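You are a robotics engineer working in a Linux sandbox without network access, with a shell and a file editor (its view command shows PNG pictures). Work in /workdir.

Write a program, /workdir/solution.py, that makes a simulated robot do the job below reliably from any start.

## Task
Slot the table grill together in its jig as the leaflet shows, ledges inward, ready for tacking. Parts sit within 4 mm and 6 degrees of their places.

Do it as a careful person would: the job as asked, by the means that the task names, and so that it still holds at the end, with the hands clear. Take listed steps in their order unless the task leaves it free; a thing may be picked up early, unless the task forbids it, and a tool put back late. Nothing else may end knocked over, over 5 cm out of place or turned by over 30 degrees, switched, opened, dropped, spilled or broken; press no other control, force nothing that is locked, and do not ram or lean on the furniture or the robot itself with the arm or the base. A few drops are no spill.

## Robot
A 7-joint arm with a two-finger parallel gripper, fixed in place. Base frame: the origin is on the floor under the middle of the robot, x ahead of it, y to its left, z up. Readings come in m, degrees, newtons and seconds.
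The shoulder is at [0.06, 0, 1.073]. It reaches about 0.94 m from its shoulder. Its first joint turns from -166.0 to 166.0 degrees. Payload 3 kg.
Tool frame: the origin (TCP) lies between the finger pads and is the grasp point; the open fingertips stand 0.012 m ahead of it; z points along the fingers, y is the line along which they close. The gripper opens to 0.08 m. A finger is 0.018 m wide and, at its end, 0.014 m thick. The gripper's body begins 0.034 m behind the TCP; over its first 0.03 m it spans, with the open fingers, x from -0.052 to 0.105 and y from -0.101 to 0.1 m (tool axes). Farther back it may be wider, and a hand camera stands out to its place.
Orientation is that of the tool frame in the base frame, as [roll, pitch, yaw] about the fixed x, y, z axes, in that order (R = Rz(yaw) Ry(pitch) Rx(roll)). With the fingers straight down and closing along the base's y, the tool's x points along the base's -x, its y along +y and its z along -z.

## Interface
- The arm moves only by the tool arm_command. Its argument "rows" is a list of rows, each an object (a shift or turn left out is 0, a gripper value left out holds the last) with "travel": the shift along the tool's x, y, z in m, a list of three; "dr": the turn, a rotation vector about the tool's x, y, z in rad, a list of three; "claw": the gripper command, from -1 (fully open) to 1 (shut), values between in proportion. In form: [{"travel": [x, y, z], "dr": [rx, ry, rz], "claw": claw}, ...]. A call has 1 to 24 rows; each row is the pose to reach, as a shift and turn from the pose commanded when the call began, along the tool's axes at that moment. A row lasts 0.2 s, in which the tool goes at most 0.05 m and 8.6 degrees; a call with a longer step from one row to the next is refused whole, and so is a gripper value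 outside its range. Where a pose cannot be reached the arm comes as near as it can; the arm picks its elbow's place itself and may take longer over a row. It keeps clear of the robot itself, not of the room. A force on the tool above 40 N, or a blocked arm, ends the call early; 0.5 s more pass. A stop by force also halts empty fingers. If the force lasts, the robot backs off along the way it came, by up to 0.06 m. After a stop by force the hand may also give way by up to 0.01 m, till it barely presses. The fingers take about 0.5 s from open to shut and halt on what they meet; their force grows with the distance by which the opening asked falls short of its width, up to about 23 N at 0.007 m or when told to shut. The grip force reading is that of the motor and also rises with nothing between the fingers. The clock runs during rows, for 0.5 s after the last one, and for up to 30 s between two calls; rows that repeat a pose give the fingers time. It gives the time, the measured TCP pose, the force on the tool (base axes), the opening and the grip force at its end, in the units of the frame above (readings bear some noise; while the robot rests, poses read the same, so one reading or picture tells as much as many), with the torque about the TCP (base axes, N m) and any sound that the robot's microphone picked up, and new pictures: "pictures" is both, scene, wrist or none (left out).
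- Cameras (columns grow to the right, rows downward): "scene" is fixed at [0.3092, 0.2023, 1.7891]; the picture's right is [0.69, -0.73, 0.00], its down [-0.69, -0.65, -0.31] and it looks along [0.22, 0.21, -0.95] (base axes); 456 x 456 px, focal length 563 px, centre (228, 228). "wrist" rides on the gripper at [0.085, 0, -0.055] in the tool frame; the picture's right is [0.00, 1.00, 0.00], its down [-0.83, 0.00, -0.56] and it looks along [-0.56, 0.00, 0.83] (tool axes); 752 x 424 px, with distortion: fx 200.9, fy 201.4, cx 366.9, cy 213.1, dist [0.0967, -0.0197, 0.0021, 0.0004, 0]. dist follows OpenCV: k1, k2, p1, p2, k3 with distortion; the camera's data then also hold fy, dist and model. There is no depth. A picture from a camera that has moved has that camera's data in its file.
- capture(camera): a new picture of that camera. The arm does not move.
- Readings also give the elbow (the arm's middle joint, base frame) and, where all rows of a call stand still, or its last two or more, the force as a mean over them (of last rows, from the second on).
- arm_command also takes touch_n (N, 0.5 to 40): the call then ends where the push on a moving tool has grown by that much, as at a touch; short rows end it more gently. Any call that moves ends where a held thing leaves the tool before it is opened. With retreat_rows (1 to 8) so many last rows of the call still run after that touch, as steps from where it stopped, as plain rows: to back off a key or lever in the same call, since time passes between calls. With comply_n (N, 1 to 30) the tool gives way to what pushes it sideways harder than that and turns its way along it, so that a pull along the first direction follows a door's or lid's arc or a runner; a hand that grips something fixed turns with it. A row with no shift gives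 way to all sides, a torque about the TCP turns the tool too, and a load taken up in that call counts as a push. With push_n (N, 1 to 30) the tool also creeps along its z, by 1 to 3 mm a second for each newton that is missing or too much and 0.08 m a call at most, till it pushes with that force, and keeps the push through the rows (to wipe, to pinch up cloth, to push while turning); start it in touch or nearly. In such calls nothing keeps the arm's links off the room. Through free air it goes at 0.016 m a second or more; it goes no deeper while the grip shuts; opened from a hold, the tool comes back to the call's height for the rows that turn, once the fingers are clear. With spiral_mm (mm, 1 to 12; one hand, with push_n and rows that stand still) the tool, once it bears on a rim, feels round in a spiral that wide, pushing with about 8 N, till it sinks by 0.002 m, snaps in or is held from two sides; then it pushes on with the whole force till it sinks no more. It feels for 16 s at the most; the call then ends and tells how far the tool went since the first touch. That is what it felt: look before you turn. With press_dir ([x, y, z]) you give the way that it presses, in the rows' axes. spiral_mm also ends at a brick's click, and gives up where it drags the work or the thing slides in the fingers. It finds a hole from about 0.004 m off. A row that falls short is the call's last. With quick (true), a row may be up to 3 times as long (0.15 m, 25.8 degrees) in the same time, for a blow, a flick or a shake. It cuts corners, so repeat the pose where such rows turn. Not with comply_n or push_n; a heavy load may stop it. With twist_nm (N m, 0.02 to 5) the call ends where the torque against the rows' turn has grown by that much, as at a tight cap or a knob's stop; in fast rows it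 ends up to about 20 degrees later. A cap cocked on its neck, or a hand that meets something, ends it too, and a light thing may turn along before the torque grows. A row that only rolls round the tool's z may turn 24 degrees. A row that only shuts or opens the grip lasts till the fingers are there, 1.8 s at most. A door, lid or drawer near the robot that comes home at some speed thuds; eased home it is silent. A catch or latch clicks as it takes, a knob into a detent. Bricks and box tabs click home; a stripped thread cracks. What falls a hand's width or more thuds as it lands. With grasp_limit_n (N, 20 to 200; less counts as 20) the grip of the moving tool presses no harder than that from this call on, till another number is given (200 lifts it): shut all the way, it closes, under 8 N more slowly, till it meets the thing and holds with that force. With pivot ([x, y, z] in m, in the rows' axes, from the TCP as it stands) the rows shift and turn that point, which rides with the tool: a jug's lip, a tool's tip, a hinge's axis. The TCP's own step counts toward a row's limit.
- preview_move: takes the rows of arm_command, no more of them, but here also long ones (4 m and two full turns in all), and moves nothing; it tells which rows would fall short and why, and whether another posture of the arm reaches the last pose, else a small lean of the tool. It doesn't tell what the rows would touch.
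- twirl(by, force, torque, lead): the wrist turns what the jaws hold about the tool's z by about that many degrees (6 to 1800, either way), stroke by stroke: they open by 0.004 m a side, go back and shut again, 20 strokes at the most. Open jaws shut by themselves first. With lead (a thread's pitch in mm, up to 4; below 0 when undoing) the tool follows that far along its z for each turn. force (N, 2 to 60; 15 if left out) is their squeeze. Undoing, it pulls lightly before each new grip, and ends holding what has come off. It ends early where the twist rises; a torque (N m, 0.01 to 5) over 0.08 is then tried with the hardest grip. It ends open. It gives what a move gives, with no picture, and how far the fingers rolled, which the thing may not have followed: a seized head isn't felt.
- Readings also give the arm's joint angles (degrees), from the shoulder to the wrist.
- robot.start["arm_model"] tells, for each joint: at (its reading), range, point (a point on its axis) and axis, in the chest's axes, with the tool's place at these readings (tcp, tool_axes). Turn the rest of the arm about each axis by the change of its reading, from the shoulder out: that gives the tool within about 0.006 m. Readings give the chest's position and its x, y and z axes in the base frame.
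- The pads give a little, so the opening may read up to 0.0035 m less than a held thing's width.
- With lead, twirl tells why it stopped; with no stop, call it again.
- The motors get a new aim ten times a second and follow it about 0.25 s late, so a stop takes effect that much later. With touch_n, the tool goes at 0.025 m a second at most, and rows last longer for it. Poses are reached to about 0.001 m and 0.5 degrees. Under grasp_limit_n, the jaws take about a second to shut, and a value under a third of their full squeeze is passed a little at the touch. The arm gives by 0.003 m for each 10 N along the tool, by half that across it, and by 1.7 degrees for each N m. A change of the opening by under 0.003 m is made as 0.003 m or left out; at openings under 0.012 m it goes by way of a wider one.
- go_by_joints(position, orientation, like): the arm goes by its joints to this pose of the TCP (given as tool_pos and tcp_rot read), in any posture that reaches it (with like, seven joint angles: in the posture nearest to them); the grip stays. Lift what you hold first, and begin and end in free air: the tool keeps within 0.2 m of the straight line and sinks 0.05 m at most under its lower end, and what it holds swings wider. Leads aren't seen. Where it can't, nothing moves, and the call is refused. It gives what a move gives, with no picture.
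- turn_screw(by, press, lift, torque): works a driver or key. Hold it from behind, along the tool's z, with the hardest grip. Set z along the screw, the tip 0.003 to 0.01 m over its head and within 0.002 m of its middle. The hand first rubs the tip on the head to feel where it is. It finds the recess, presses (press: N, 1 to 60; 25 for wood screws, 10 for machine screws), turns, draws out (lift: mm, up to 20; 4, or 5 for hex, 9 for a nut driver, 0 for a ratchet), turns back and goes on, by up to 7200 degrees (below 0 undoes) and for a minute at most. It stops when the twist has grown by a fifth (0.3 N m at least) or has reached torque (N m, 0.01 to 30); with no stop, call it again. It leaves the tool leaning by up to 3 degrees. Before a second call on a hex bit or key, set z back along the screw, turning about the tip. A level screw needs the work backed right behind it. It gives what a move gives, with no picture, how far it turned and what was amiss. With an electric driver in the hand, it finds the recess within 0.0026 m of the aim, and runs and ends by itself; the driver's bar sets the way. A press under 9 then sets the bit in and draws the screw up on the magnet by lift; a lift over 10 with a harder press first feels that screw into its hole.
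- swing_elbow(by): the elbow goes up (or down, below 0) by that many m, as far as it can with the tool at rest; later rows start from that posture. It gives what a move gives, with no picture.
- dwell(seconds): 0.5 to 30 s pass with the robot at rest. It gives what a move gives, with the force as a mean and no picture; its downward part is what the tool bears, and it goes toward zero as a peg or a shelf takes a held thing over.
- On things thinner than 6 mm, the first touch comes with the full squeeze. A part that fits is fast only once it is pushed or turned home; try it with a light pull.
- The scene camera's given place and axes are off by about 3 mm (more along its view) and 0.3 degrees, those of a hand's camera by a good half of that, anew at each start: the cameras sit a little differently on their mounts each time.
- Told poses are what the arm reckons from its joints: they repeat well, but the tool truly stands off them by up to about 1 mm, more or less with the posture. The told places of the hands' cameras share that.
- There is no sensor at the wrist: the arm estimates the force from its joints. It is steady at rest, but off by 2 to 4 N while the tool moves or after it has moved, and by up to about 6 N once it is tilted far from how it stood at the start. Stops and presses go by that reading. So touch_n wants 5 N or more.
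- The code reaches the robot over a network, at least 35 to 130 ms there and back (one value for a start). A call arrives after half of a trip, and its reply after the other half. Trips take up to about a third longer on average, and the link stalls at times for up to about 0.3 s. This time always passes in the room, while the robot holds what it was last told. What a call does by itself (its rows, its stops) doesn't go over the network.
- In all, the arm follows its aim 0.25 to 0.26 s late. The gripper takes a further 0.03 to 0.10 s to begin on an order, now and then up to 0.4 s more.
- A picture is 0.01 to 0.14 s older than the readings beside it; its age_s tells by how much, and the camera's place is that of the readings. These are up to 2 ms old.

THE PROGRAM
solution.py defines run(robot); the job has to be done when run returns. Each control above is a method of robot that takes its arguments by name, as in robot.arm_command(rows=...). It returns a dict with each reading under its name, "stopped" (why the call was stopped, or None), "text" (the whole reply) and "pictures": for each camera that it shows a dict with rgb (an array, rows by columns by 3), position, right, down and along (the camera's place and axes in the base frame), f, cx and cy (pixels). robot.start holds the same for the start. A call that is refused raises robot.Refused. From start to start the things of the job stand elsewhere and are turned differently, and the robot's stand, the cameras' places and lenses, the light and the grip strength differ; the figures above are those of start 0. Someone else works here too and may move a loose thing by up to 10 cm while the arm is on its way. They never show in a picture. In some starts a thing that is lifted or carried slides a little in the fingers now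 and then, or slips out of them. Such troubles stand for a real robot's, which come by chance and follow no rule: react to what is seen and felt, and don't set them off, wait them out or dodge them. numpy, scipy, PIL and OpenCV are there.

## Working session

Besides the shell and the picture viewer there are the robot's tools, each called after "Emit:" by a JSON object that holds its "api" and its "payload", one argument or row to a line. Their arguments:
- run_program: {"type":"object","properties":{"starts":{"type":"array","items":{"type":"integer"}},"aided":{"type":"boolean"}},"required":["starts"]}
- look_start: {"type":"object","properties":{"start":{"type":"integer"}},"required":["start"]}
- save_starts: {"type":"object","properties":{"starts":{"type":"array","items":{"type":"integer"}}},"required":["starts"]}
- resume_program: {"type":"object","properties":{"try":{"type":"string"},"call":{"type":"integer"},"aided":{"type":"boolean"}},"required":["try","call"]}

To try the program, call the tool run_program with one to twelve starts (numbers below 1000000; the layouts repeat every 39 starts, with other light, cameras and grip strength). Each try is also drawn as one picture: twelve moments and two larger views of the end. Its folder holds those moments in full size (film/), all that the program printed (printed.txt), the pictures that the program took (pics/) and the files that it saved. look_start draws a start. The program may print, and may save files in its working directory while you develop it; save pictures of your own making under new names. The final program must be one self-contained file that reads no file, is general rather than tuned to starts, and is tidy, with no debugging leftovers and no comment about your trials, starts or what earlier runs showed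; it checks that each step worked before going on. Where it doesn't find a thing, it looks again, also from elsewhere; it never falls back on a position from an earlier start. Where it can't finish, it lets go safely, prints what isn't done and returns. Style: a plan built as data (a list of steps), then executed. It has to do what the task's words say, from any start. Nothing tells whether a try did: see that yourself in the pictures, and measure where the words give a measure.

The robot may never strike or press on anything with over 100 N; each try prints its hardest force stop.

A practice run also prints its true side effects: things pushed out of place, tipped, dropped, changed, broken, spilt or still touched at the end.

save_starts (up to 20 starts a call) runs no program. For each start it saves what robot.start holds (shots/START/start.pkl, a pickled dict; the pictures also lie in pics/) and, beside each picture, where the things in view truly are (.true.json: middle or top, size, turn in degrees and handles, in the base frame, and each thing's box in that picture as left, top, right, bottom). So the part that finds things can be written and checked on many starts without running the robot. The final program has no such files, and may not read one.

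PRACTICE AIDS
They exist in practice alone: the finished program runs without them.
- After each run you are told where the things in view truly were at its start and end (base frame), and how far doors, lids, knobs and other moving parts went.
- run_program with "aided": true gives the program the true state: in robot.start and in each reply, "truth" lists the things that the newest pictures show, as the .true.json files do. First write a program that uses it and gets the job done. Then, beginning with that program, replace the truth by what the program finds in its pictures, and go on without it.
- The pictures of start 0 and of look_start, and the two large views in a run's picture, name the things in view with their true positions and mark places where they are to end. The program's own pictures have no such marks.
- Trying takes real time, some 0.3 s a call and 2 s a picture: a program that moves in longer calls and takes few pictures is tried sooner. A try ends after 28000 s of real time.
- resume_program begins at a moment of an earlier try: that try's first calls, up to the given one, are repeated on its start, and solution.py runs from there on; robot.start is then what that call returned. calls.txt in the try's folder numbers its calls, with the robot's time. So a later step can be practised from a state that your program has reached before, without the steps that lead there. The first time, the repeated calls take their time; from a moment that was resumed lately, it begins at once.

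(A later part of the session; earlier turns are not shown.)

```bash
cd /workdir; sed -n 1,360p src/60_job.py
```

```text
# ---------------------------------------------------------------- the job

CLEAR_HEIGHT, FREE_HEIGHT = 135, 340
JIG_VIEWS = [(0, 0, 200), (-90, 28, 170), (-90, 0, 150), (0, 0, 150), (90, 0, 150), (90, 28, 170), (180, 0, 150)]
BENCH_VIEWS = [(60, 60), (60, -130), (30, -290), (-30, -420), (-140, -330), (-150, -90), (-150, 160), (-10, 260)]
FRONT_VIEWS = [(-110, 60), (-110, -200)]
JIG_AREA = np.array([[(-92, -100, 0), (92, 100, 200)]])
BENCH_AREA = (-10, -90), (290, 460)


def dipped(T, shift, height, tilt=0):
    """The pose T moved to the left, with its left end so much higher and its right end higher still by tilt."""
    return pose(T[:3, 3] + (0, shift, height + tilt / 2), roll=-np.degrees(tilt / 160)) @ placed((0, 0, 0), T[:3, :3])


def tried_before(T, poses):
    """The cost of a tool pose that is much like some that came to nothing."""
    return sum(6 * (norm(miss[:3]) < 25 and norm(miss[3:]) < 60) + 2 * (norm(miss) < 10)
               for miss in (offset(T, other) for other in poses))


def on_jig(part):
    return box_distance(part.cloud, JIG_AREA) < 0


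class Job:
    def __init__(self, robot, places):
        self.arm, self.places = Arm(robot), places
        self.fixtures, self.loose, self.fitted = [Thing(JIG, np.eye(4))], [], {}
        self.views, self.bench = [], None
        self.clutter = self.first_clutter = np.zeros((0, 3))
        self.held = self.grasp = None
        self.lost, self.failed_grasps, self.pushes = [], [], []
        self.measured = self.surveyed = self.cleared = self.checked = self.wound = False

    # -------- what stands where

    @property
    def things(self):
        return [*self.fixtures, *self.fitted.values(), *self.loose]

    def room(self, *without):
        return Room([thing for thing in self.things if thing not in without], self.clutter)

    def parts(self, shape):
        return [part for part in self.loose if part.shape is shape]

    def racks(self, shape):
        return [thing for thing in self.fixtures if thing.shape is shape]

    def wanted(self, shape):
        return sum(place.shape is shape and place not in self.fitted for place in self.places)

    def spot_jig(self):
        """Look for the jig with both cameras, turning the arm aside between looks."""
        arm = self.arm
        for bearing in (None, 70, -30, 20, -80, 120):
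            if bearing is not None:
                arm.move(pose(SHOULDER * (1, 1, 0), bearing) @ hand((400, 0, BENCH_HEIGHT + 350)))
            for look in (arm.overview, arm.look):
                guess = guess_jig(look())
                if guess is not None:
                    return guess
        raise Trouble('the jig was not found')

    def measure_jig(self):
        """Set the bench frame on the jig and calibrate the hand camera by it."""
        arm = self.arm
        arm.frame = np.eye(4)
        arm.frame = self.spot_jig()
        arm.move(hand((-60, 0, 300)), gap=80)
        views = []
        for yaw, pitch, height in JIG_VIEWS:
            if arm.reaches(hand((0, 0, height), yaw, pitch)):
                arm.move(hand((0, 0, height), yaw, pitch))
                views.append(arm.look())
        steps = lattice(span(16, 2), span(16, 2), rz=span(6, 1.5))
        jig, mount = calibrate(views, search(views, Thing(JIG, np.eye(4)), steps)[0].pose)
        if jig.score < 0.35:
            raise Trouble('the jig could not be measured')
        arm.frame, arm.mount = arm.frame @ jig.pose, mount
        for view in views:
            view.camera, view.tool = inv(jig.pose) @ view.camera, inv(jig.pose) @ view.tool
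        self.views, self.measured = views, True

    def look_down(self, spots, height=190, yaw=0):
        """Pictures from over these spots, or from as near to them as the arm can come."""
        views, room = [], self.room()
        for spot in spots:
            outward = unit(np.subtract(spot, self.arm.shoulder[:2]))
            poses = (hand((*(spot - back * outward), height), yaw, pitch)
                     for back in (0, 30, -30, 60, -60, 90, 120) for pitch in (10, 0, -10))
            T = next((T for T in poses if self.can_look_from(T, room)), None)
            if T is not None:
                self.travel(T, 80)
                views.append(self.arm.look())
        return views

    def can_look_from(self, T, room):
        on_bench = self.bench is None or depth_in(self.bench, T[:2, 3]) > -10
        return on_bench and self.arm.reaches(T) and abs(self.arm.bend(T)) > 10 and room.for_hand(T) > 12

    def survey(self):
        """Look the whole bench over, most closely where a part was lost, and note what stands on it."""
        self.check_grill()
        spots = BENCH_VIEWS + ([] if self.views else [(-40, 60), (-40, -80)])
        ring = [part.at[:2] + way for part in self.lost for way in ((-60, 0), (10, 75), (80, 0), (10, -75))]
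        views = self.views + self.look_down(ring, 165) + self.look_down(spots) + self.look_down(FRONT_VIEWS, yaw=135)
        self.views = []
        self.take_stock(views)
        self.surveyed = True

    def take_stock(self, views):
        before, self.loose = self.loose, []
        self.bench = Map(views, *BENCH_AREA, self.things).bench()
        if not self.racks(PLATE_RACK):
            self.fixtures += Map(views, *BENCH_AREA).find(PLATE_RACK)[:1]
        for shapes in (PLATES, (ROD, HANDLE, CHARCOAL)):
            bench = Map(views, *BENCH_AREA, self.things)
            for shape in filter(self.wanted, shapes):
                self.loose += apart(bench.find(shape), self.things, self.bench)[:self.wanted(shape)]
        if not self.racks(ROD_RACK):
            self.fixtures += bench.find(ROD_RACK)[:1]
        for shape in KINDS:
            self.seek_strays(views, shape, [part for part in before if part.shape is shape])
        self.lost = [part for part in self.lost if len(self.parts(part.shape)) < self.wanted(part.shape)]
        self.clutter = Map(views, *BENCH_AREA, self.things, ()).clutter(self.bench, ALL_LEVELS)
        if not len(self.first_clutter):
            self.first_clutter = self.clutter

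    def seek_strays(self, views, shape, before):
        """Search in all poses for the parts of a shape that were lost, or that are no longer as they were."""
        def among(part, parts):
            return any(norm(part.at - other.at) < 8 for other in parts)

        hints = [part for part in self.lost + before if part.shape is shape and not among(part, self.parts(shape))]
        hints += [part for part in self.lost if part.shape is shape and part not in hints]
        found = [part for part in self.parts(shape) if hints and not among(part, before)]
        self.loose = [part for part in self.loose if part not in found]
        count = self.wanted(shape) - len(self.parts(shape))
        for area in [(part.at[:2], (200, 200)) for part in hints[:2]] + [BENCH_AREA]:
            if count > (len(found) if area is BENCH_AREA else 0):
                found += strays(views, shape, *area, self.things, self.first_clutter, self.bench)
                found = apart(found, self.things, self.bench)
        self.loose += found[:count]

    def viewpoint(self, thing, aside, room, height, earlier):
        """A tool pose from which the camera sees the whole thing, so far aside of its axis and unlike earlier views."""
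        outward = unit((thing.middle - self.arm.shoulder) * (1, 1, 0))
        along, now = heading(thing.pose[:3, 0]), lean_and_yaw(self.arm.aim)[1]
        across, points, options = pose(yaw=along)[:3, 1], thing.cloud[::40], []
        walls = [seen.mesh for seen in self.fitted.values() if seen.shape in PLATES and thing in self.loose]
        for yaw, back, pitch, rise in itertools.product((along, along + 180, 0, 180), (0, 40, 80, 120, -50, -100),
                                                        (0, -15, 20), (0, 45)):
            T = hand(thing.middle * (1, 1, 0) + aside * across - back * outward + (0, 0, height + rise), yaw, pitch)
            eye, seen = (T @ MOUNT)[:3, 3], apply(inv(T @ MOUNT), points)
            down = seen[:, 1] / seen[:, 2]
            turn = abs(lean_and_yaw(self.arm.frame @ T)[1] - now)
            alike = sum(max(0, 1.5 * abs(aside) - abs((eye - view.eye) @ across)) for view in earlier)
            cost = abs(back) / 40 + abs(pitch) / 15 + rise / 30 + turn / 200 + alike / 12
            unseen = np.any([down < -0.95, down > 0.3, *(hidden(points, eye, wall) for wall in walls)], 0)
            end_on = (thing.shape is ROD) * (unit(eye - thing.middle) @ thing.pose[:3, 0]) ** 8
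            options.append((cost + 6 * unseen.mean() + 8 * end_on, T))
        for _, T in sorted(options, key=lambda option: option[0]):
            if self.can_look_from(T, room):
                return T
        self.surveyed = False
        raise Trouble('there is no place to look from')

    def look_at(self, thing, asides, height):
        room, views = self.room(), []
        for aside in asides:
            self.travel(self.viewpoint(thing, aside, room, height, views), 80)
            views.append(self.arm.look())
        return views

    def locate(self, part):
        """Look at a loose part from close by and put its pose right."""
        for _ in range(3):
            views = self.look_at(part, (55, -55), max(CLEAR_HEIGHT + 10, part.cloud[:, 2].max() + 55))
            others = [thing for thing in self.things if thing is not part]
            near = Map(views, part.at[:2], (190, 190),
                       [thing for thing in others if thing not in self.loose or thing.shape in PLATES])
            found = apart(near.find(part.shape), others, self.bench)
            if not (upright(part) and any(norm(new.at - part.at) < 8 for new in found)):
                found = apart([*found, settle_anyhow(views, part, others)], others, self.bench)
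            if not any(new.score > SURE_SCORE or upright(new) and norm(new.at - part.at) < 8 for new in found):
                found += strays(views, part.shape, part.middle[:2], (160, 160), others, self.first_clutter, self.bench)
                found = apart(found, others, self.bench)
            if not found:
                break
            new = max(found, key=lambda thing: min(thing.score, SURE_SCORE) - norm(thing.middle - part.middle) / 500)
            if part.shape is HANDLE:
                new = right_way_up(views, new, others)
            moved, part.pose = norm(new.middle - part.middle), new.pose
            if moved < 30:
                fresh = Map(views, part.at[:2], (110, 110), self.things, ()).clutter(self.bench, LOW_LEVELS)
                kept = (abs(self.clutter[:, :2] - part.at[:2]) > 108).any(1) | (self.clutter[:, 2] > 25)
                self.clutter = np.vstack([self.clutter[kept], fresh])
                return
        self.surveyed = False
        raise Trouble(f'the {KINDS[part.shape].name} is not where it was')

    def inspect(self, place, views):
        """Fit a part at its place; it counts as fitted only if it is seen to sit there."""
        self.fitted.pop(place, None)
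        others = self.things
        if place.shape is ROD:
            seen = trace_rod(views, place.pose, [thing for thing in others if thing.shape in (ROD, HANDLE)], 0)
        else:
            steps = lattice(span(6, 1.5), span(4.5, 1.5), span(4, 2), rx=span(3, 1.5) if place.shape is END else (0,))
            seen = best_fit(views, [place] + search(views, place, steps, others), (3, 3, 3, 3, 2, 2), others)
        miss = offset(place.pose, seen.pose)
        if seen.score > (0.5 if place.shape is ROD else 0.2) and norm(miss[:3]) < 3.2 and norm(miss[3:]) < 5:
            self.fitted[place] = seen
        return seen

    # -------- moving about

    def raised(self, T, height):
        """The pose T at this height, moved away from the robot where the arm cannot fold so far."""
        T = shifted(T, z=height - T[2, 3])
        outward = unit((T[:3, 3] - self.arm.shoulder)[:2])
        while self.arm.stretch(T) < NEAREST:
            T = shifted(T, *4 * outward)
        return T

    def route(self, stops, room):
        """A path by way of these poses that passes over all things: low with a part in hand, else high."""
        arm, boxes = self.arm, [*HAND_BOXES, FINGER_BOX]
        if self.held:
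            boxes.append(np.array([self.held.cloud.min(0), self.held.cloud.max(0)]))
        poses = stops[:1] + [T for A, B in zip(stops, stops[1:]) for T in arm.path(A, B, 32)]
        margin = 38 if self.held and self.grasp.askew else 13
        needs = np.array([max(room.headroom(T, boxes, margin), T[2, 3], 0 if self.held else CLEAR_HEIGHT) for T in poses])
        needs = np.minimum(np.maximum.accumulate(needs), np.maximum.accumulate(needs[::-1])[::-1])
        apart = abs(np.arange(len(needs)) - np.arange(len(needs))[:, None])
        poses = [self.raised(T, z) for T, z in zip(poses, (needs - 30 * np.maximum(apart - 1, 0)).max(1))]
        corners = [stops[0], self.raised(stops[0], min(stops[0][2, 3] + 25, poses[0][2, 3])), *poses, stops[-1]]
        return [T for i, (A, B) in enumerate(zip(corners, corners[1:])) if norm(offset(A, B)) > 0.5
                for T in arm.path(A, B, 48 if 1 < i <= len(poses) else 30 if i else 13)] or stops[-1:]

    def travel(self, T, gap=None):
        """Go to T over the top of everything, and by way of the front where something tall is in the way."""
        arm, room = self.arm, self.room()
        if not self.held and arm.tool[2, 3] < CLEAR_HEIGHT - 10:
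            arm.move(self.raised(arm.commanded, CLEAR_HEIGHT))
        if not self.held:
            arm.raise_elbow()
        ends = [arm.commanded, T]
        turned = shifted(T, *0.6 * (ends[0] - T)[:3, 3])
        for radius in (None, 520, 400):
            front = [shifted(P, *unit((P[:3, 3] - arm.shoulder)[:2]) * radius + (arm.shoulder - P[:3, 3])[:2])
                     for P in ends if radius]
            path = self.route([ends[0], *(front or [turned][:bool(self.held and arm.reaches(turned))]), T], room)
            if all(room.for_hand(P) > min(6, room.for_hand(ends[0]), room.for_hand(T)) - 1 for P in path):
                break
        arm.go(path, gap)

    def unwind(self):
        """Lift the hand as far as it goes and bring the arm back to its usual posture, high over the bench."""
        arm, self.wound = self.arm, False
        arm.follow(arm.path(arm.commanded, self.raised(arm.commanded, FREE_HEIGHT), 25))
        arm.unwind(self.raised(hand((-60, 0, 0)), FREE_HEIGHT))

    def tool_for(self, T):
        """The tool pose that brings the held part to the pose T."""
        return T @ inv(self.held.pose)

    def fit_cost(self, room, T, opening):
        """How tight it is for the hand to put a part down or pick it up at the tool pose T."""
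        cost = room.tightness(T, opening)
        possible = (cost < np.inf and -T[2, 2] > np.cos(np.radians(MOST_LEAN))
                    and all(self.arm.reaches(shifted(T, z=z)) for z in (0, 40))
                    and room.for_points(self.arm.forearm(T), 99) > FOREARM_RADIUS)
        beyond = max(0, -depth_in(self.bench, (T[:3, 3] - 150 * T[:3, 2])[:2]))
        return cost + beyond / 15 + max(0, 18 - abs(self.arm.bend(T))) / 4 if possible else np.inf

    def best_turn(self, room, target, grasp, relative):
        """Of the poses that the target stands for, the one easiest for a part so held, and its cost."""
        if abs(relative[1, 1]) < 0.9:
            return None, np.inf
        poses = [target.pose @ pose(yaw=turn) for turn in KINDS[target.shape].turns]
        costs = [self.fit_cost(room, T @ inv(relative), grasp.width + 4)
                 + abs(heading((T @ inv(relative) @ DOWN)[:3, 0])) / 360 for T in poses]
        return poses[np.argmin(costs)], min(costs)

    def plan_grasp(self, part, room, target=None, limit=np.inf, stride=1):
        """The best grasp of a part and its cost; one that cannot take it straight to the target costs more."""
        kind, best, least = KINDS[part.shape], None, limit
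        for cost, grasp in itertools.islice(kind.ranked(part.pose), 0, None, stride):
            if cost >= least:
                break
            T = part.pose @ grasp.pose
            cost += REGRASP * kind.regrasps(grasp)
            if cost < least:
                cost += self.fit_cost(room, T, grasp.opening) + tried_before(T, self.failed_grasps)
            if target and cost < least:
                cost += min(self.best_turn(room, target, grasp, grasp.grip)[1] / 4, REGRASP if part.shape in PLATES else 8)
            if cost < least:
                best, least = grasp, cost
        return best, least

    def reach_in(self, T, gap, height, deeper=0):
        """Feel the way down to T from so high above it, and deeper till the fingers just touch."""
        arm, above = self.arm, shifted(T, *height * way_up(T))
        self.travel(above, gap)
        trim = arm.trim(above)
        stages = [(3, 5), (-deeper, 1)] if deeper else [(0, 5)]
        if any(arm.feel(shifted(T, *trim + (0, 0, z)), step, 6) for z, step in stages) and arm.tool[2, 3] > T[2, 3] + 2.5:
            raise Trouble('the fingers met something on their way down')
        pressed = (arm.tool - arm.commanded)[2, 3] + trim[2]
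        if deeper and pressed > 0.4:
            arm.move(shifted(arm.commanded, z=pressed + 0.5))

    def pick(self, part, grasp):
        """Close the fingers on a part; one that they take askew is swung up about its far edge."""
        arm, kind = self.arm, KINDS[part.shape]
        self.failed_grasps.append(part.pose @ grasp.pose)
        self.reach_in(part.pose @ grasp.pose, grasp.opening, kind.slide + 22, 2.5 * grasp.shallow)
        held = Thing(part.shape, grasp.closed(inv(arm.tool) @ part.pose))
        if grasp.askew:
            far = 2 * part.shape.middle - grasp.site[:3, 3]
            swing = apply(part.pose, far) - apply(arm.tool @ held.pose, far)
            path = [arm.commanded] * 2 + arm.path(arm.commanded, shifted(arm.commanded, *swing[:2], max(swing[2], 0) + 4), 4)
            gaps = grasp.opening - 12 - 7 * np.maximum(np.arange(len(path)) - 2, 0)
            arm.follow(path, gaps * (gaps > 12))
        arm.grip(0)
        if not max(grasp.width / 2, grasp.width - 4) < arm.gap < grasp.width + 2.2:
            arm.grip(min(max(grasp.opening, arm.gap + 6), 80))
            raise Trouble(f'the fingers missed the {kind.name}')
        self.failed_grasps.pop()
        self.loose.remove(part)
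        arm.holding, self.held, self.grasp, self.checked = grasp.width, held, grasp, False

    def read_grip(self):
        """See how the held part sits between the pads, for it may have slid."""
        view, shape = self.arm.look(), self.held.shape
        seen, pads = Thing(shape, view.tool @ self.held.pose), inv(self.held.pose)[:3, 3]
        slides = np.arange(-KINDS[shape].slide, 2, 0.5)
        if shape is ROD:
            seen.pose = centre_rod([view], seen.pose, (), 45)
        elif shape in PLATES:
            step = search_edge_on(view, seen, lattice(span(8, 0.5), z=slides, ry=span(12, 0.5)), pads)
            if abs(step).max() > 2.2:
                seen.pose = seen.pose @ pose(pads) @ nudge(step) @ pose(-pads)
        else:
            guesses = search([view], seen, lattice(span(6, 1), z=slides[::2], ry=span(18, 1.5)), keep=3, pivot=pads)
            seen = best_fit([view], [seen, *guesses], (2, 0.4, 2, 0.5, 2, 0.5))
        self.held = Thing(shape, inv(view.tool) @ seen.pose, seen.score)

    def hover(self, target, entry):
        """Bring the held part over a target and read the grip; gives the pose to lower it to, or None."""
        room = self.room()
        T, cost = self.best_turn(room, target, self.grasp, self.held.pose)
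        if cost < np.inf:
            self.travel(self.tool_for(shifted(T, z=entry + 5 + KINDS[target.shape].slide)))
            before = self.held
            self.read_grip()
            unsure = target.shape is ROD and norm(self.held.at - before.at) > 9
```

```bash
cd /workdir; sed -n 360,700p src/60_job.py
```

```text
            unsure = target.shape is ROD and norm(self.held.at - before.at) > 9
            if not unsure and self.fit_cost(room, self.tool_for(T), self.grasp.width + 4) < np.inf:
                return T
        return None

    def feel_to(self, T, trim, step=3):
        """Move the held part to T as far as it goes; gives the height by which it stays above."""
        self.arm.feel(shifted(self.tool_for(T), *trim), step)
        return (self.arm.tool @ self.held.pose)[2, 3] - T[2, 3]

    def line_up(self, T):
        self.arm.move(self.tool_for(T), step=12)
        return self.arm.trim(self.tool_for(T), self.held.at)

    def lower(self, T, trim, past=0):
        """Lower the held part to T, trying a little to each side where it catches."""
        for dx, dy in ((0, 0), (0, 1), (0, -1), (1, 0), (-1, 0), (1, 1), (-1, -1), (1, -1), (-1, 1)):
            aside = trim + 1.4 * T[:3, :2] @ (dx, dy) * (1, 1, 0)
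            if dx or dy:
                self.arm.move(shifted(self.arm.commanded, z=3))
                self.arm.move(shifted(self.tool_for(T), *aside[:2], (self.arm.commanded - self.tool_for(T))[2, 3]))
            if self.feel_to(shifted(T, z=-past), aside) - past < (4.5 if self.held.shape is ROD else 2):
                return
        raise Trouble(f'the {KINDS[self.held.shape].name} would not go down')

    def mesh_side_plate(self, T):
        """Start a side plate's slots on the end plates, which may lean: one first, then drawn over to the other."""
        left, right = (apply(seen.pose, (0, 0, 70))[1] - place.at[1] for place, seen in
                       sorted(self.fitted.items(), key=lambda item: -item[0].at[1]) if place.shape is END)
        drop = 9 if abs(left - right) > 2 else 0
        if not drop:
            left = right = (left + right) / 2
        trim = self.line_up(dipped(T, left, 70, drop))
        self.lower(dipped(T, left, 24, drop), trim)
        if drop:
            across = right + 0.6 * np.sign(left - right)
            self.feel_to(dipped(T, across, 24, drop), trim, 2)
            self.lower(dipped(T, across, 24), trim)
        self.feel_to(dipped(T, 0, 22), trim, 2)
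        self.fitted.update({place: place for place in self.fitted if place.shape is END})
        return trim

    def dip_charcoal_plate(self, T):
        """Bring the charcoal plate in past the rim one end after the other, for the grill may lean a little."""
        trim = self.line_up(dipped(T, -4, 65, 26))
        self.lower(dipped(T, -4, 48, 26), trim)
        self.feel_to(dipped(T, 2.5, 46, 26), trim, 2)
        self.lower(dipped(T, 2.5, 27, 26), trim)
        self.feel_to(dipped(T, 0, 24), trim)
        return trim

    def release(self):
        arm = self.arm
        arm.holding, self.held = 0, None
        arm.grip(max(14, self.grasp.width + 6))
        arm.move(shifted(arm.commanded, *35 * way_up(arm.commanded)), step=10)

    def put(self, target, entry, lead_in=None):
        """Put the held part at the target; tells whether it could be taken there as it is held."""
        for tries_left in (2, 1, 0):
            T = self.hover(target, entry)
            if T is None:
                return False
            try:
                self.lower(T, lead_in(T) if lead_in else self.line_up(shifted(T, z=entry + 5)), 2)
                break
            except Trouble:
                if not (tries_left and self.arm.holding):
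                    raise
        self.release()
        return True

    def notches(self, room):
        """The free places for a rod in its rack, the handiest first."""
        notches = [rack.pose @ pose((0, y, 20)) for rack in self.racks(ROD_RACK) for y in span(80, 40)]
        for T, x in itertools.product(sorted(notches, key=lambda T: abs(norm(T[:2, 3]) - 250)), (0, 13, -13)):
            if room.for_part(Thing(ROD, shifted(T, z=10) @ pose((x, 0, 0)))) > 4.5:
                yield Thing(ROD, T @ pose((x, 0, 0)))

    def best_slit(self, room):
        """The pose in a free slit of the rack that is easiest for the held plate, or None."""
        plates = [Thing(self.held.shape, T @ pose(yaw=turn))
                  for rack in self.racks(PLATE_RACK) for T in slits(rack) for turn in (0, 180)]
        options = [self.best_turn(room, plate, self.grasp, self.held.pose) for plate in plates
                   if room.for_part(Thing(plate.shape, shifted(plate.pose, z=30))) > 6]
        T, cost = min(options, key=lambda option: option[1], default=(None, np.inf))
        return T if cost < np.inf else None

    def shelves(self, shape, rest, room):
        """Frames in which a plate lies safely on the top edges of two others."""
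        stands = [thing for thing in self.things if thing.shape in PLATES and upright(thing)]
        for a, b in itertools.combinations(stands, 2):
            tops = np.vstack([a.cloud, b.cloud])
            tops = tops[tops[:, 2] > tops[:, 2].max() - 2.5]
            middle = pose(np.r_[(a.at + b.at)[:2] / 2, tops[:, 2].max() - SHELF_HEIGHT], heading(a.pose[:3, 0]))
            for yaw, x, y in itertools.product(range(0, 360, 90), (0, 12, -12), span(56, 4)) if a.shape is b.shape else ():
                F = middle @ pose(yaw=yaw) @ pose((x, y, 0))
                plate = Thing(shape, F @ rest.pose)
                under = tops[cKDTree(plate.cloud[:, :2]).query(tops[:, :2])[0] < 1.8]
                if (len(under) > 9 and depth_in(footprint(under), plate.middle[:2]) > 10
                        and room.for_part(Thing(shape, shifted(plate.pose, z=9))) > 6):
                    yield F

    def spots(self, shape, rest, room):
        """Frames in which a part may take this rest on the free bench, the roomy and handy ones first."""
        places = sorted(lattice(range(-220, 120, 20), range(-340, 320, 20))[:, :3], key=lambda at: norm(at + (160, 0, 0)))
        for margin in (20, 8):
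            spots = (Thing(shape, pose(at, yaw) @ rest.pose) for at in places
                     for yaw in range(0, 180 if shape is ROD else 360, 90))
            free = (spot.pose @ inv(rest.pose) for spot in spots
                    if depth_in(self.bench, spot.cloud[::9, :2]).min() > margin + 5 and room.for_part(spot) > margin
                    and not on_jig(spot))
            yield from itertools.islice(free, 60)

    def set_down(self, T, part, above, past):
        """Lower the held part from above T till it touches, and leave it to settle as this part."""
        self.travel(self.tool_for(shifted(T, z=above + KINDS[part.shape].slide)))
        self.feel_to(shifted(T, z=-past), self.arm.trim(self.arm.commanded))
        self.loose.append(part)
        self.release()

    def lay_aside(self):
        """Put the held part down where it is easy to take up again, as nearly the right way up as the grasp allows."""
        shape, room = self.held.shape, self.room()
        kind, opening = KINDS[shape], self.grasp.width + 6
        for rod in self.notches(room) if shape is ROD else ():
            if self.put(rod, 8):
                return self.loose.append(rod)
        if shape in PLATES and (T := self.best_slit(room)) is not None:
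            return self.set_down(T, Thing(shape, T), 35, 15)
        later = self.room(*filter(upright, self.parts(shape))) if shape in PLATES else self.later_room()
        for rest in kind.rests[shape in PLATES:]:
            T, best = kind.letting_go(rest, self.held.pose, opening), None
            least = 24 + REGRASP * (rest.regrasps - (shape in PLATES))
            frames, lift = (self.shelves, 12) if rest.pose[2, 3] > SHELF_HEIGHT else (self.spots, 5)
            for F in () if T is None else frames(shape, rest, room):
                cost = self.fit_cost(room, self.tool_for(shifted(F @ T, z=lift)), opening) / 2
                if cost < least:
                    cost += self.plan_grasp(Thing(shape, F @ rest.pose), later, limit=least - cost)[1]
                if cost < least - 0.5:
                    best, least = F, cost
            if best is not None:
                return self.set_down(best @ T, Thing(shape, best @ rest.pose), 12, 3)
        raise Trouble(f'there is no place to lay the {kind.name} aside')

    def later_room(self, *without):
        """The room as it will be when the grill stands in the jig."""
        things = [thing for thing in self.things if thing.shape not in PLATES and thing not in without]
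        return Room(things + [place for place in self.places if place.shape in (*PLATES, ROD)], self.clutter)

    def plan_push(self, part, room, limit):
        """The cheapest way to move a part to where it is easier to grasp: a tool pose, a shift, and whether to press."""
        best, along = None, heading(part.pose[:3, 0])
        easy = 14 + REGRASP * KINDS[part.shape].rests[-1].regrasps
        turns = [turn for turn in range(0, 360, 45) if part.shape is not ROD or 4 < abs((turn - along + 90) % 180 - 90) < 22]
        for turn in [along, along + 90, along + 180, along + 270, *turns]:
            way = pose(yaw=turn)[:3, 0]
            holds = sorted(pushes(part, way), key=lambda hold: hold[0])
            for length in (30, 50, 80, 110, 140, 180, 230):
                goal, stroke = Thing(part.shape, shifted(part.pose, *length * way)), min(length, 60) * way
                if not room.lets_slide(part, length * way) or depth_in(self.bench, goal.cloud[:, :2]).min() < 5:
                    break
                effort = 3 + length / 50
                grasp, grasping = self.plan_grasp(goal, room, None, min(limit - effort, easy), 3)
                for cost, T, pressing in holds if grasp else ():
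                    cost += effort + grasping + tried_before(T, self.pushes)
                    if cost < limit:
                        cost += max(self.fit_cost(room, shifted(T, *k * stroke), 0) for k in np.linspace(0, 1.1, 5)) / 2
                    if cost < limit:
                        best, limit = (T, stroke, pressing), cost
        return best

    def push(self, part, T, shift, pressing):
        """Move a part along with the shut fingers, from behind or by pressing on it."""
        arm = self.arm
        self.pushes.append(T)
        self.reach_in(T, 0, 22, 6 * pressing)
        start, slack = arm.tool, BACKLASH * unit(shift) * (not pressing)
        if pressing:
            arm.follow(arm.path(arm.commanded, shifted(arm.commanded, *shift), 6), push_n=8)
            arm.aim = arm.told
        else:
            arm.feel(shifted(arm.commanded, *shift + slack), 5, 10)
        part.pose = shifted(part.pose, *((arm.tool - start)[:3, 3] - slack) * (1, 1, 0))
        arm.move(shifted(arm.commanded, *(0, 0, 30) - slack), step=10)

    def take(self, part, target=None):
        """Look at a part and grasp it, after pushing it out of a tight place if need be."""
        for pushes_left in range(5, -1, -1):
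            self.locate(part)
            room = self.room(part)
            cost = self.plan_grasp(part, room)[1]
            racked = part.shape in PLATES and upright(part)
            plan = pushes_left and cost > 7 and not racked and part.middle[2] < 70 and self.plan_push(part, room, cost)
            if not plan:
                break
            self.push(part, *plan)
        grasp = self.plan_grasp(part, room, target)[0]
        if grasp is None:
            self.surveyed = False
            raise Trouble(f'there is no room to grasp the {KINDS[part.shape].name}')
        self.pick(part, grasp)

    # -------- the steps

    def in_the_way(self, part):
        """Whether a part lies on the jig, or could hardly be grasped once the grill stands there."""
        if on_jig(part) or part.shape in PLATES:
            return on_jig(part)
        later = self.plan_grasp(part, self.later_room(part), limit=16)[1]
        return later >= 16 or later > 6 and self.plan_grasp(part, self.room(part), limit=later - 3)[0] is not None

    def clear_jig(self):
        for part in sorted(self.loose, key=lambda part: -part.at[2]):
            if self.in_the_way(part):
                self.take(part)
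                self.lay_aside()
        self.cleared = True

    def fit(self, place):
        """Take a part, set it in its place and see that it sits there."""
        shape, kind = place.shape, KINDS[place.shape]
        if not self.parts(shape):
            self.surveyed = False
            raise Trouble(f'no {kind.name} was found')
        on_top = sorted(filter(on_jig, self.loose), key=lambda part: -part.cloud[:, 2].mean())
        first = on_top + [part for part in self.parts(shape) if shape is not ROD and not upright(part) and part.cloud[:, 2].min() < 50]
        part = first[0] if first else min(self.parts(shape), key=lambda part: norm(part.at[:2]) / 500
                                          + self.plan_grasp(part, self.room(part), place, 20)[1])
        if part.shape is shape and norm(part.at - place.at) < 5 and self.check(place, part):
            return
        self.take(part, place if part.shape is shape else None)
        lead_in = {SIDE: self.mesh_side_plate, CHARCOAL: self.dip_charcoal_plate}.get(shape)
        if part.shape is shape and len(on_top) < 2 and not self.grasp.askew and self.put(place, kind.entry, lead_in):
            self.check(place)
        else:
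            self.lay_aside()

    def check(self, place, part=None):
        """Look whether a part sits in its place; if not, it is noted as loose."""
        self.loose = [other for other in self.loose if other is not part]
        inward, views = -np.sign(place.at[:2] @ place.pose[:2, 1] + 1e-6), []
        for asides in ([0], [25, -25]) if place.shape is ROD else ([45 * inward], [15 * inward, -30 * inward]):
            self.fitted[place] = place
            views += self.look_at(place, asides, 170)
            seen = self.inspect(place, views)
            if place in self.fitted:
                return True
        self.loose.append(part or seen)
        return False

    def check_grill(self):
        """See that the parts that merely rest on the grill have kept their places."""
        places = [place for place in self.fitted if place.shape in (ROD, HANDLE)]
        views = self.look_at(Thing(CHARCOAL, pose((0, 0, 109))), (30, -30), 175) if places else []
        for place in places:
            self.inspect(place, views)
            if place not in self.fitted:
                self.check(place)
        self.checked = True

    def note(self, trouble):
        """After a part has left the fingers or the hand has met something, nothing is known for sure."""
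        if self.held and not self.arm.holding:
            self.lost.append(Thing(self.held.shape, self.arm.tool @ self.held.pose))
            self.held = None
        if isinstance(trouble, (Slipped, Bumped)):
            self.surveyed = False
        self.wound = self.measured and isinstance(trouble, Wound)

    def withdraw(self):
        """Set down what is still in the hand, and lift the hand clear."""
        arm = self.arm
        if self.held:
            arm.feel(shifted(arm.commanded, z=-(arm.tool @ self.held.pose)[2, 3]), 5)
            self.release()
        if self.measured:
            arm.move(self.raised(arm.commanded, max(arm.commanded[2, 3], 200)))


PLACES = [
    ('the right end plate', Thing(END, pose((0, -80, 8)))),
    ('the left end plate', Thing(END, pose((0, 80, 8), 180))),
    ('the far side plate', Thing(SIDE, pose((60, 0, 48), 90))),
    ('the near side plate', Thing(SIDE, pose((-60, 0, 48), 90))),
    ('the charcoal plate', Thing(CHARCOAL, pose((0, 0, 53), 90))),
    *((f'rod {i + 1}', Thing(ROD, pose((0, y, 109)))) for i, y in enumerate(span(56, 28))),
    ('the right handle', Thing(HANDLE, pose((0, -80, 89), -90))),
    ('the left handle', Thing(HANDLE, pose((0, 80, 89), 90))),
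]


@dataclass(eq=False)
class Step:
    """Something to do whenever its goal does not hold, so many times at the most."""
    name: str
    action: Callable
    goal: Callable
    tries: int


def fitting(name, place):
    return Step(f'fit {name}', lambda job: job.fit(place), lambda job: place in job.fitted, 14)


PLAN = [
    Step('find the jig', Job.measure_jig, lambda job: job.measured, 4),
    Step('unwind the arm', Job.unwind, lambda job: not job.wound, 12),
    Step('empty the hand', Job.lay_aside, lambda job: not job.held, 8),
    Step('look the bench over', Job.survey, lambda job: job.surveyed, 24),
    Step('clear the jig', Job.clear_jig, lambda job: job.cleared, 9),
    *(fitting(name, place) for name, place in PLACES),
    Step('check the grill', Job.check_grill, lambda job: job.checked, 6),
]


def run(robot):
    job, tried = Job(robot, [place for _, place in PLACES]), Counter()
    while (left := [step for step in PLAN if not step.goal(job)]) and tried[left[0]] < left[0].tries:
        tried[left[0]] += 1
        try:
            left[0].action(job)
        except Trouble as trouble:
            print(f'{left[0].name}: {trouble}')
            job.note(trouble)
    with suppress(Trouble):
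        job.withdraw()
    print('Not done: ' + ', '.join(step.name for step in left) if left else 'The grill is slotted together.')
```

```bash
cd /workdir; cp -r src src_v3; cat src/10_geometry.py | sed -n 1,290p
```

```text
"""Slot a table grill together in its jig.

Lengths are in mm, angles in degrees, poses are 4 x 4 matrices. The bench frame has its origin on
the bench under the middle of the jig, x away from the robot, y to the left and z up.
"""
import itertools
from collections import Counter
from collections.abc import Callable
from contextlib import suppress
from dataclasses import dataclass
from functools import cache, cached_property

import cv2
import numpy as np
from numpy.linalg import inv, norm
from scipy import ndimage
from scipy.spatial import cKDTree
from scipy.spatial.transform import Rotation


class Trouble(Exception):
    """A step did not go as planned."""


# ---------------------------------------------------------------- geometry

def placed(at, axes):
    T = np.eye(4)
    T[:3, :3], T[:3, 3] = axes, at
    return T


def pose(at=(0, 0, 0), yaw=0, pitch=0, roll=0):
    return placed(at, Rotation.from_euler('ZYX', [yaw, pitch, roll], degrees=True).as_matrix())


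def nudge(step):
    """The pose for a shift and a rotation vector."""
    return placed(step[:3], Rotation.from_rotvec(np.radians(step[3:])).as_matrix())


def offset(A, B):
    """Shift and rotation vector from A to B, in the axes of A."""
    T = inv(A) @ B
    return np.r_[T[:3, 3], np.degrees(Rotation.from_matrix(T[:3, :3]).as_rotvec())]


def apply(T, points):
    return np.asarray(points, float) @ T[:3, :3].T + T[:3, 3]


def shifted(T, x=0, y=0, z=0):
    return placed(T[:3, 3] + (x, y, z), T[:3, :3])


def heading(v):
    return np.degrees(np.arctan2(v[1], v[0]))


def unit(v):
    return v / np.maximum(norm(v, axis=-1, keepdims=True), 1e-12)


def span(half, step):
    count = int(round(half / step))
    return np.arange(-count, count + 1) * step


def lattice(x=(0,), y=(0,), z=(0,), rx=(0,), ry=(0,), rz=(0,)):
    return np.array(list(itertools.product(x, y, z, rx, ry, rz)), float)


DOWN = np.diag([-1., 1., -1., 1.])


def hand(at, yaw=0, pitch=0, roll=0):
    """A tool pose with the fingers down, leant about the tool's own axes."""
    return pose(at, yaw) @ DOWN @ pose(pitch=pitch, roll=roll)


def lifted(flat, plane, level):
    """Points of a plane ('yz', 'xz' or 'xy') at a level along the third axis."""
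    return np.insert(np.array(flat, float), ('yz', 'xz', 'xy').index(plane), level, 1)


def triangulate(polygon):
    def area(a, b, c):
        (ax, ay), (bx, by), (cx, cy) = polygon[a], polygon[b], polygon[c]
        return (bx - ax) * (cy - ay) - (by - ay) * (cx - ax)

    left, triangles = list(range(len(polygon))), []
    while len(left) > 2:
        for a, b, c in zip(left[-1:] + left, left, left[1:] + left[:1]):
            if area(a, b, c) > 0 and all(min(area(a, b, m), area(b, c, m), area(c, a, m)) < 0
                                         for m in left if m not in (a, b, c)):
                break
        triangles.append([a, b, c])
        left.remove(b)
    return triangles


class Shape:
    """A solid of prisms and cylinders: edges to match in pictures, faces that hide and collide."""

    def __init__(self, creases=False):
        self.edges, self.faces, self.cylinders, self.creases = [], [], [], creases

    def prism(self, polygon, plane, limits, sharp=True):
        """Each edge is kept as its two ends and the normals of the two faces that meet in it."""
        polygon = np.array(polygon, float)
        if cv2.contourArea(polygon.astype(np.float32), True) < 0:
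            polygon = polygon[::-1]
        low, high = (lifted(polygon, plane, level) for level in sorted(limits))
        walls = lifted(unit(polygon - np.roll(polygon, 1, 0))[:, ::-1] * (1, -1), plane, 0)
        top = unit(high[0] - low[0])
        for i in range(len(polygon)):
            self.faces += [(low[i - 1], low[i], high[i]), (low[i - 1], high[i], high[i - 1])]
            if sharp:
                self.edges += [(low[i - 1], low[i], walls[i], -top), (high[i - 1], high[i], walls[i], top),
                               (low[i - 1], high[i - 1], walls[i - 1], walls[i])]
        for corners in triangulate(polygon):
            self.faces += [low[corners], high[corners]]
        return self

    def box(self, x, y, z, sharp=True):
        return self.prism([(x[0], y[0]), (x[1], y[0]), (x[1], y[1]), (x[0], y[1])], 'xy', z, sharp)

    def ring(self, centre, radius, plane, level, facing=1):
        """A round edge on a face that looks along the plane's axis (facing 1) or against it (-1)."""
        turn = np.linspace(0, 2 * np.pi, 13)
        spokes = np.c_[np.cos(turn), np.sin(turn)]
        points, walls = lifted(centre + 1.02 * abs(radius) * spokes, plane, level), lifted(spokes, plane, 0)
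        top = lifted([(0, 0)], plane, facing)[0]
        self.edges += [(points[i], points[i + 1], (walls[i] + walls[i + 1]) * radius, top) for i in range(12)]
        return self

    def cylinder(self, centre, radius, plane, limits):
        turn = np.arange(12) * np.pi / 6
        self.prism(centre + 0.97 * radius * np.c_[np.cos(turn), np.sin(turn)], plane, limits, False)
        self.cylinders.append((*(lifted([centre], plane, level)[0] for level in limits), radius))
        return self

    @cached_property
    def edge_table(self):
        return np.array(self.edges)

    def lines(self, eye):
        """The outlines as they are seen from the eye, and the creases if they show on this shape."""
        edges = self.edge_table
        facing = (np.sum((eye - edges[:, :1]) * edges[:, 2:], 2) > 0).sum(1)
        lines = list(edges[(facing == 1) | (facing == 2) & self.creases, :2])
        for a, b, radius in self.cylinders:
            axis = unit(b - a)
            away = eye - a - (eye - a) @ axis * axis
            cos = min(radius / norm(away), 1)
            for side in (1, -1):
                out = radius * (cos * unit(away) + side * np.sqrt(1 - cos ** 2) * np.cross(axis, unit(away)))
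                lines.append((a + out, b + out))
        return np.array(lines)

    @cached_property
    def mesh(self):
        return np.array(self.faces)

    @cached_property
    def cloud(self):
        """Points spread over the surface, at most a few mm apart."""
        points = []
        for face in self.mesh:
            count = int(norm(face - np.roll(face, 1, 0), axis=1).max() / 2.5) + 2
            a, b = np.triu_indices(count)
            points.append(np.c_[a, b - a, count - 1 - b] / (count - 1) @ face)
        points = np.vstack(points)
        points = points[np.argsort(-norm(points - points.mean(0), axis=1))]
        return points[np.unique(np.round(points / 2.5), axis=0, return_index=True)[1]]

    @cached_property
    def middle(self):
        return self.cloud.mean(0)


@dataclass(eq=False)
class Thing:
    shape: Shape
    pose: np.ndarray
    score: float = 0.

    @property
    def at(self):
        return self.pose[:3, 3]

    @property
    def middle(self):
        return apply(self.pose, self.shape.middle)

    @property
    def mesh(self):
        return apply(self.pose, self.shape.mesh)

    @property
    def cloud(self):
        return apply(self.pose, self.shape.cloud)


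# ---------------------------------------------------------------- the drawings

SLITS = (-68.5, -25.5, 25.5, 68.5)


def mirrored(half):
    return half + [(-x, z) for x, z in half[::-1]]


def draw_jig():
    shape = Shape().box((-95, 95), (-115, 115), (0, 8))
    for x, y in itertools.product((1, -1), (80, -80)):
        for side in (1, -1):
            jaw = [(14, 8), (1.75, 8), (1.75, 19), (3.75, 22), (14, 22)]
            shape.prism([(y + side * a, z) for a, z in jaw], 'yz', (x * 52.4, x * 78.4))
        stop = [(87.9, 8), (78.4, 8), (78.4, 19), (80.4, 22), (87.9, 22)]
        shape.prism([(x * a, z) for a, z in stop], 'xz', (y - 14, y + 14))
        shape.box((x * 77, x * 89), (y / 2 - 6, y / 2 + 6), (8, 14), False)
    return shape


def draw_end_plate():
    half = [(30, 28), (46, 0), (75.5, 0), (78, 2.5), (78, 105), (63.8, 105), (61.8, 102), (61.8, 70),
            (58.2, 70), (58.2, 102), (56.2, 105), (17, 105), (15.5, 103.5), (15.5, 95)]
    return Shape(creases=True).prism(mirrored(half), 'xz', (-1.5, 1.5)).box((-35, 35), (1.5, 13.5), (42, 45))


def draw_side_plate():
    half = [(76.2, 0), (78.2, 3), (78.2, 30), (81.8, 30), (81.8, 3), (83.8, 0), (96, 0), (100, 4), (100, 65)]
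    notch = [(6.4, 65), (5.4, 63), (5.4, 56)]
    half += [(at + x, z) for at in (56, 28) for x, z in mirrored(notch)] + notch
    return Shape(creases=True).prism(mirrored(half), 'xz', (-1.5, 1.5))


def draw_charcoal_plate():
    shape = Shape().box((-76.3, 76.3), (-56.3, 56.3), (0, 3))
    for x, y in itertools.product(span(59.1, 19.7), (-39.6, -19.8, 19.8, 39.6)):
        shape.ring((x, y), -4.2, 'xy', 3)
    return shape.prism(mirrored([(28, 3), (23, 28)]), 'xz', (-2, 2))


def draw_rod():
    shape = Shape().cylinder((0, 0), 5, 'yz', (-75, 75))
    return shape.ring((0, 0), 4.6, 'yz', -75, -1).ring((0, 0), 4.6, 'yz', 75)


def draw_handle():
    shape = Shape(creases=True).prism(mirrored([(1.75, 14), (1.75, 2), (3.25, 0), (6, 0), (6, 24)]), 'xz', (-15, 15))
    shape.cylinder((44, 11), 11, 'xz', (-35, 35))
    for side in (1, -1):
        shape.cylinder((side * 10, 12), 2.5, 'yz', (6, 33)).ring((44, 11), 10, 'xz', side * 35, side)
    return shape


def draw_plate_rack():
    slit = [(-3.6, 28), (-1.9, 25), (-1.9, 6), (1.9, 6), (1.9, 25), (3.6, 28)]
    rail = [(-82.5, 0), (-82.5, 28)] + [(at + y, z) for at in SLITS for y, z in slit] + [(82.5, 28), (82.5, 0)]
    shape = Shape(creases=True).prism(rail, 'yz', (50, 70)).prism(rail, 'yz', (-70, -50))
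    return shape.box((-50, 50), (-56, -42), (0, 5)).box((-50, 50), (42, 56), (0, 5))


def draw_rod_rack():
    notches = [(at + y, z) for at in span(80, 40) for y, z in ((-6.5, 20), (-6.5, 15), (6.5, 15), (6.5, 20))]
    rail = [(-91.5, 0), (-91.5, 20)] + notches + [(91.5, 20), (91.5, 0)]
    return Shape().prism(rail, 'yz', (49, 61)).prism(rail, 'yz', (-61, -49)).box((-49, 49), (-10, 10), (0, 8))


def draw_fingers(gap):
    shape = Shape()
    finger = [(-1, 13), (16, 13), (17, -8), (32, -24), (34, -40), (10, -40), (7, -12), (-1, -12)]
    for side in (1, -1):
        shape.prism([(side * (gap / 2 + y), z) for y, z in finger], 'yz', (-11, 11), False)
    return shape


JIG, PLATE_RACK, ROD_RACK = draw_jig(), draw_plate_rack(), draw_rod_rack()
END, SIDE, CHARCOAL = draw_end_plate(), draw_side_plate(), draw_charcoal_plate()
ROD, HANDLE = draw_rod(), draw_handle()
FIXTURES, PLATES = (JIG, PLATE_RACK, ROD_RACK), (END, SIDE)
```

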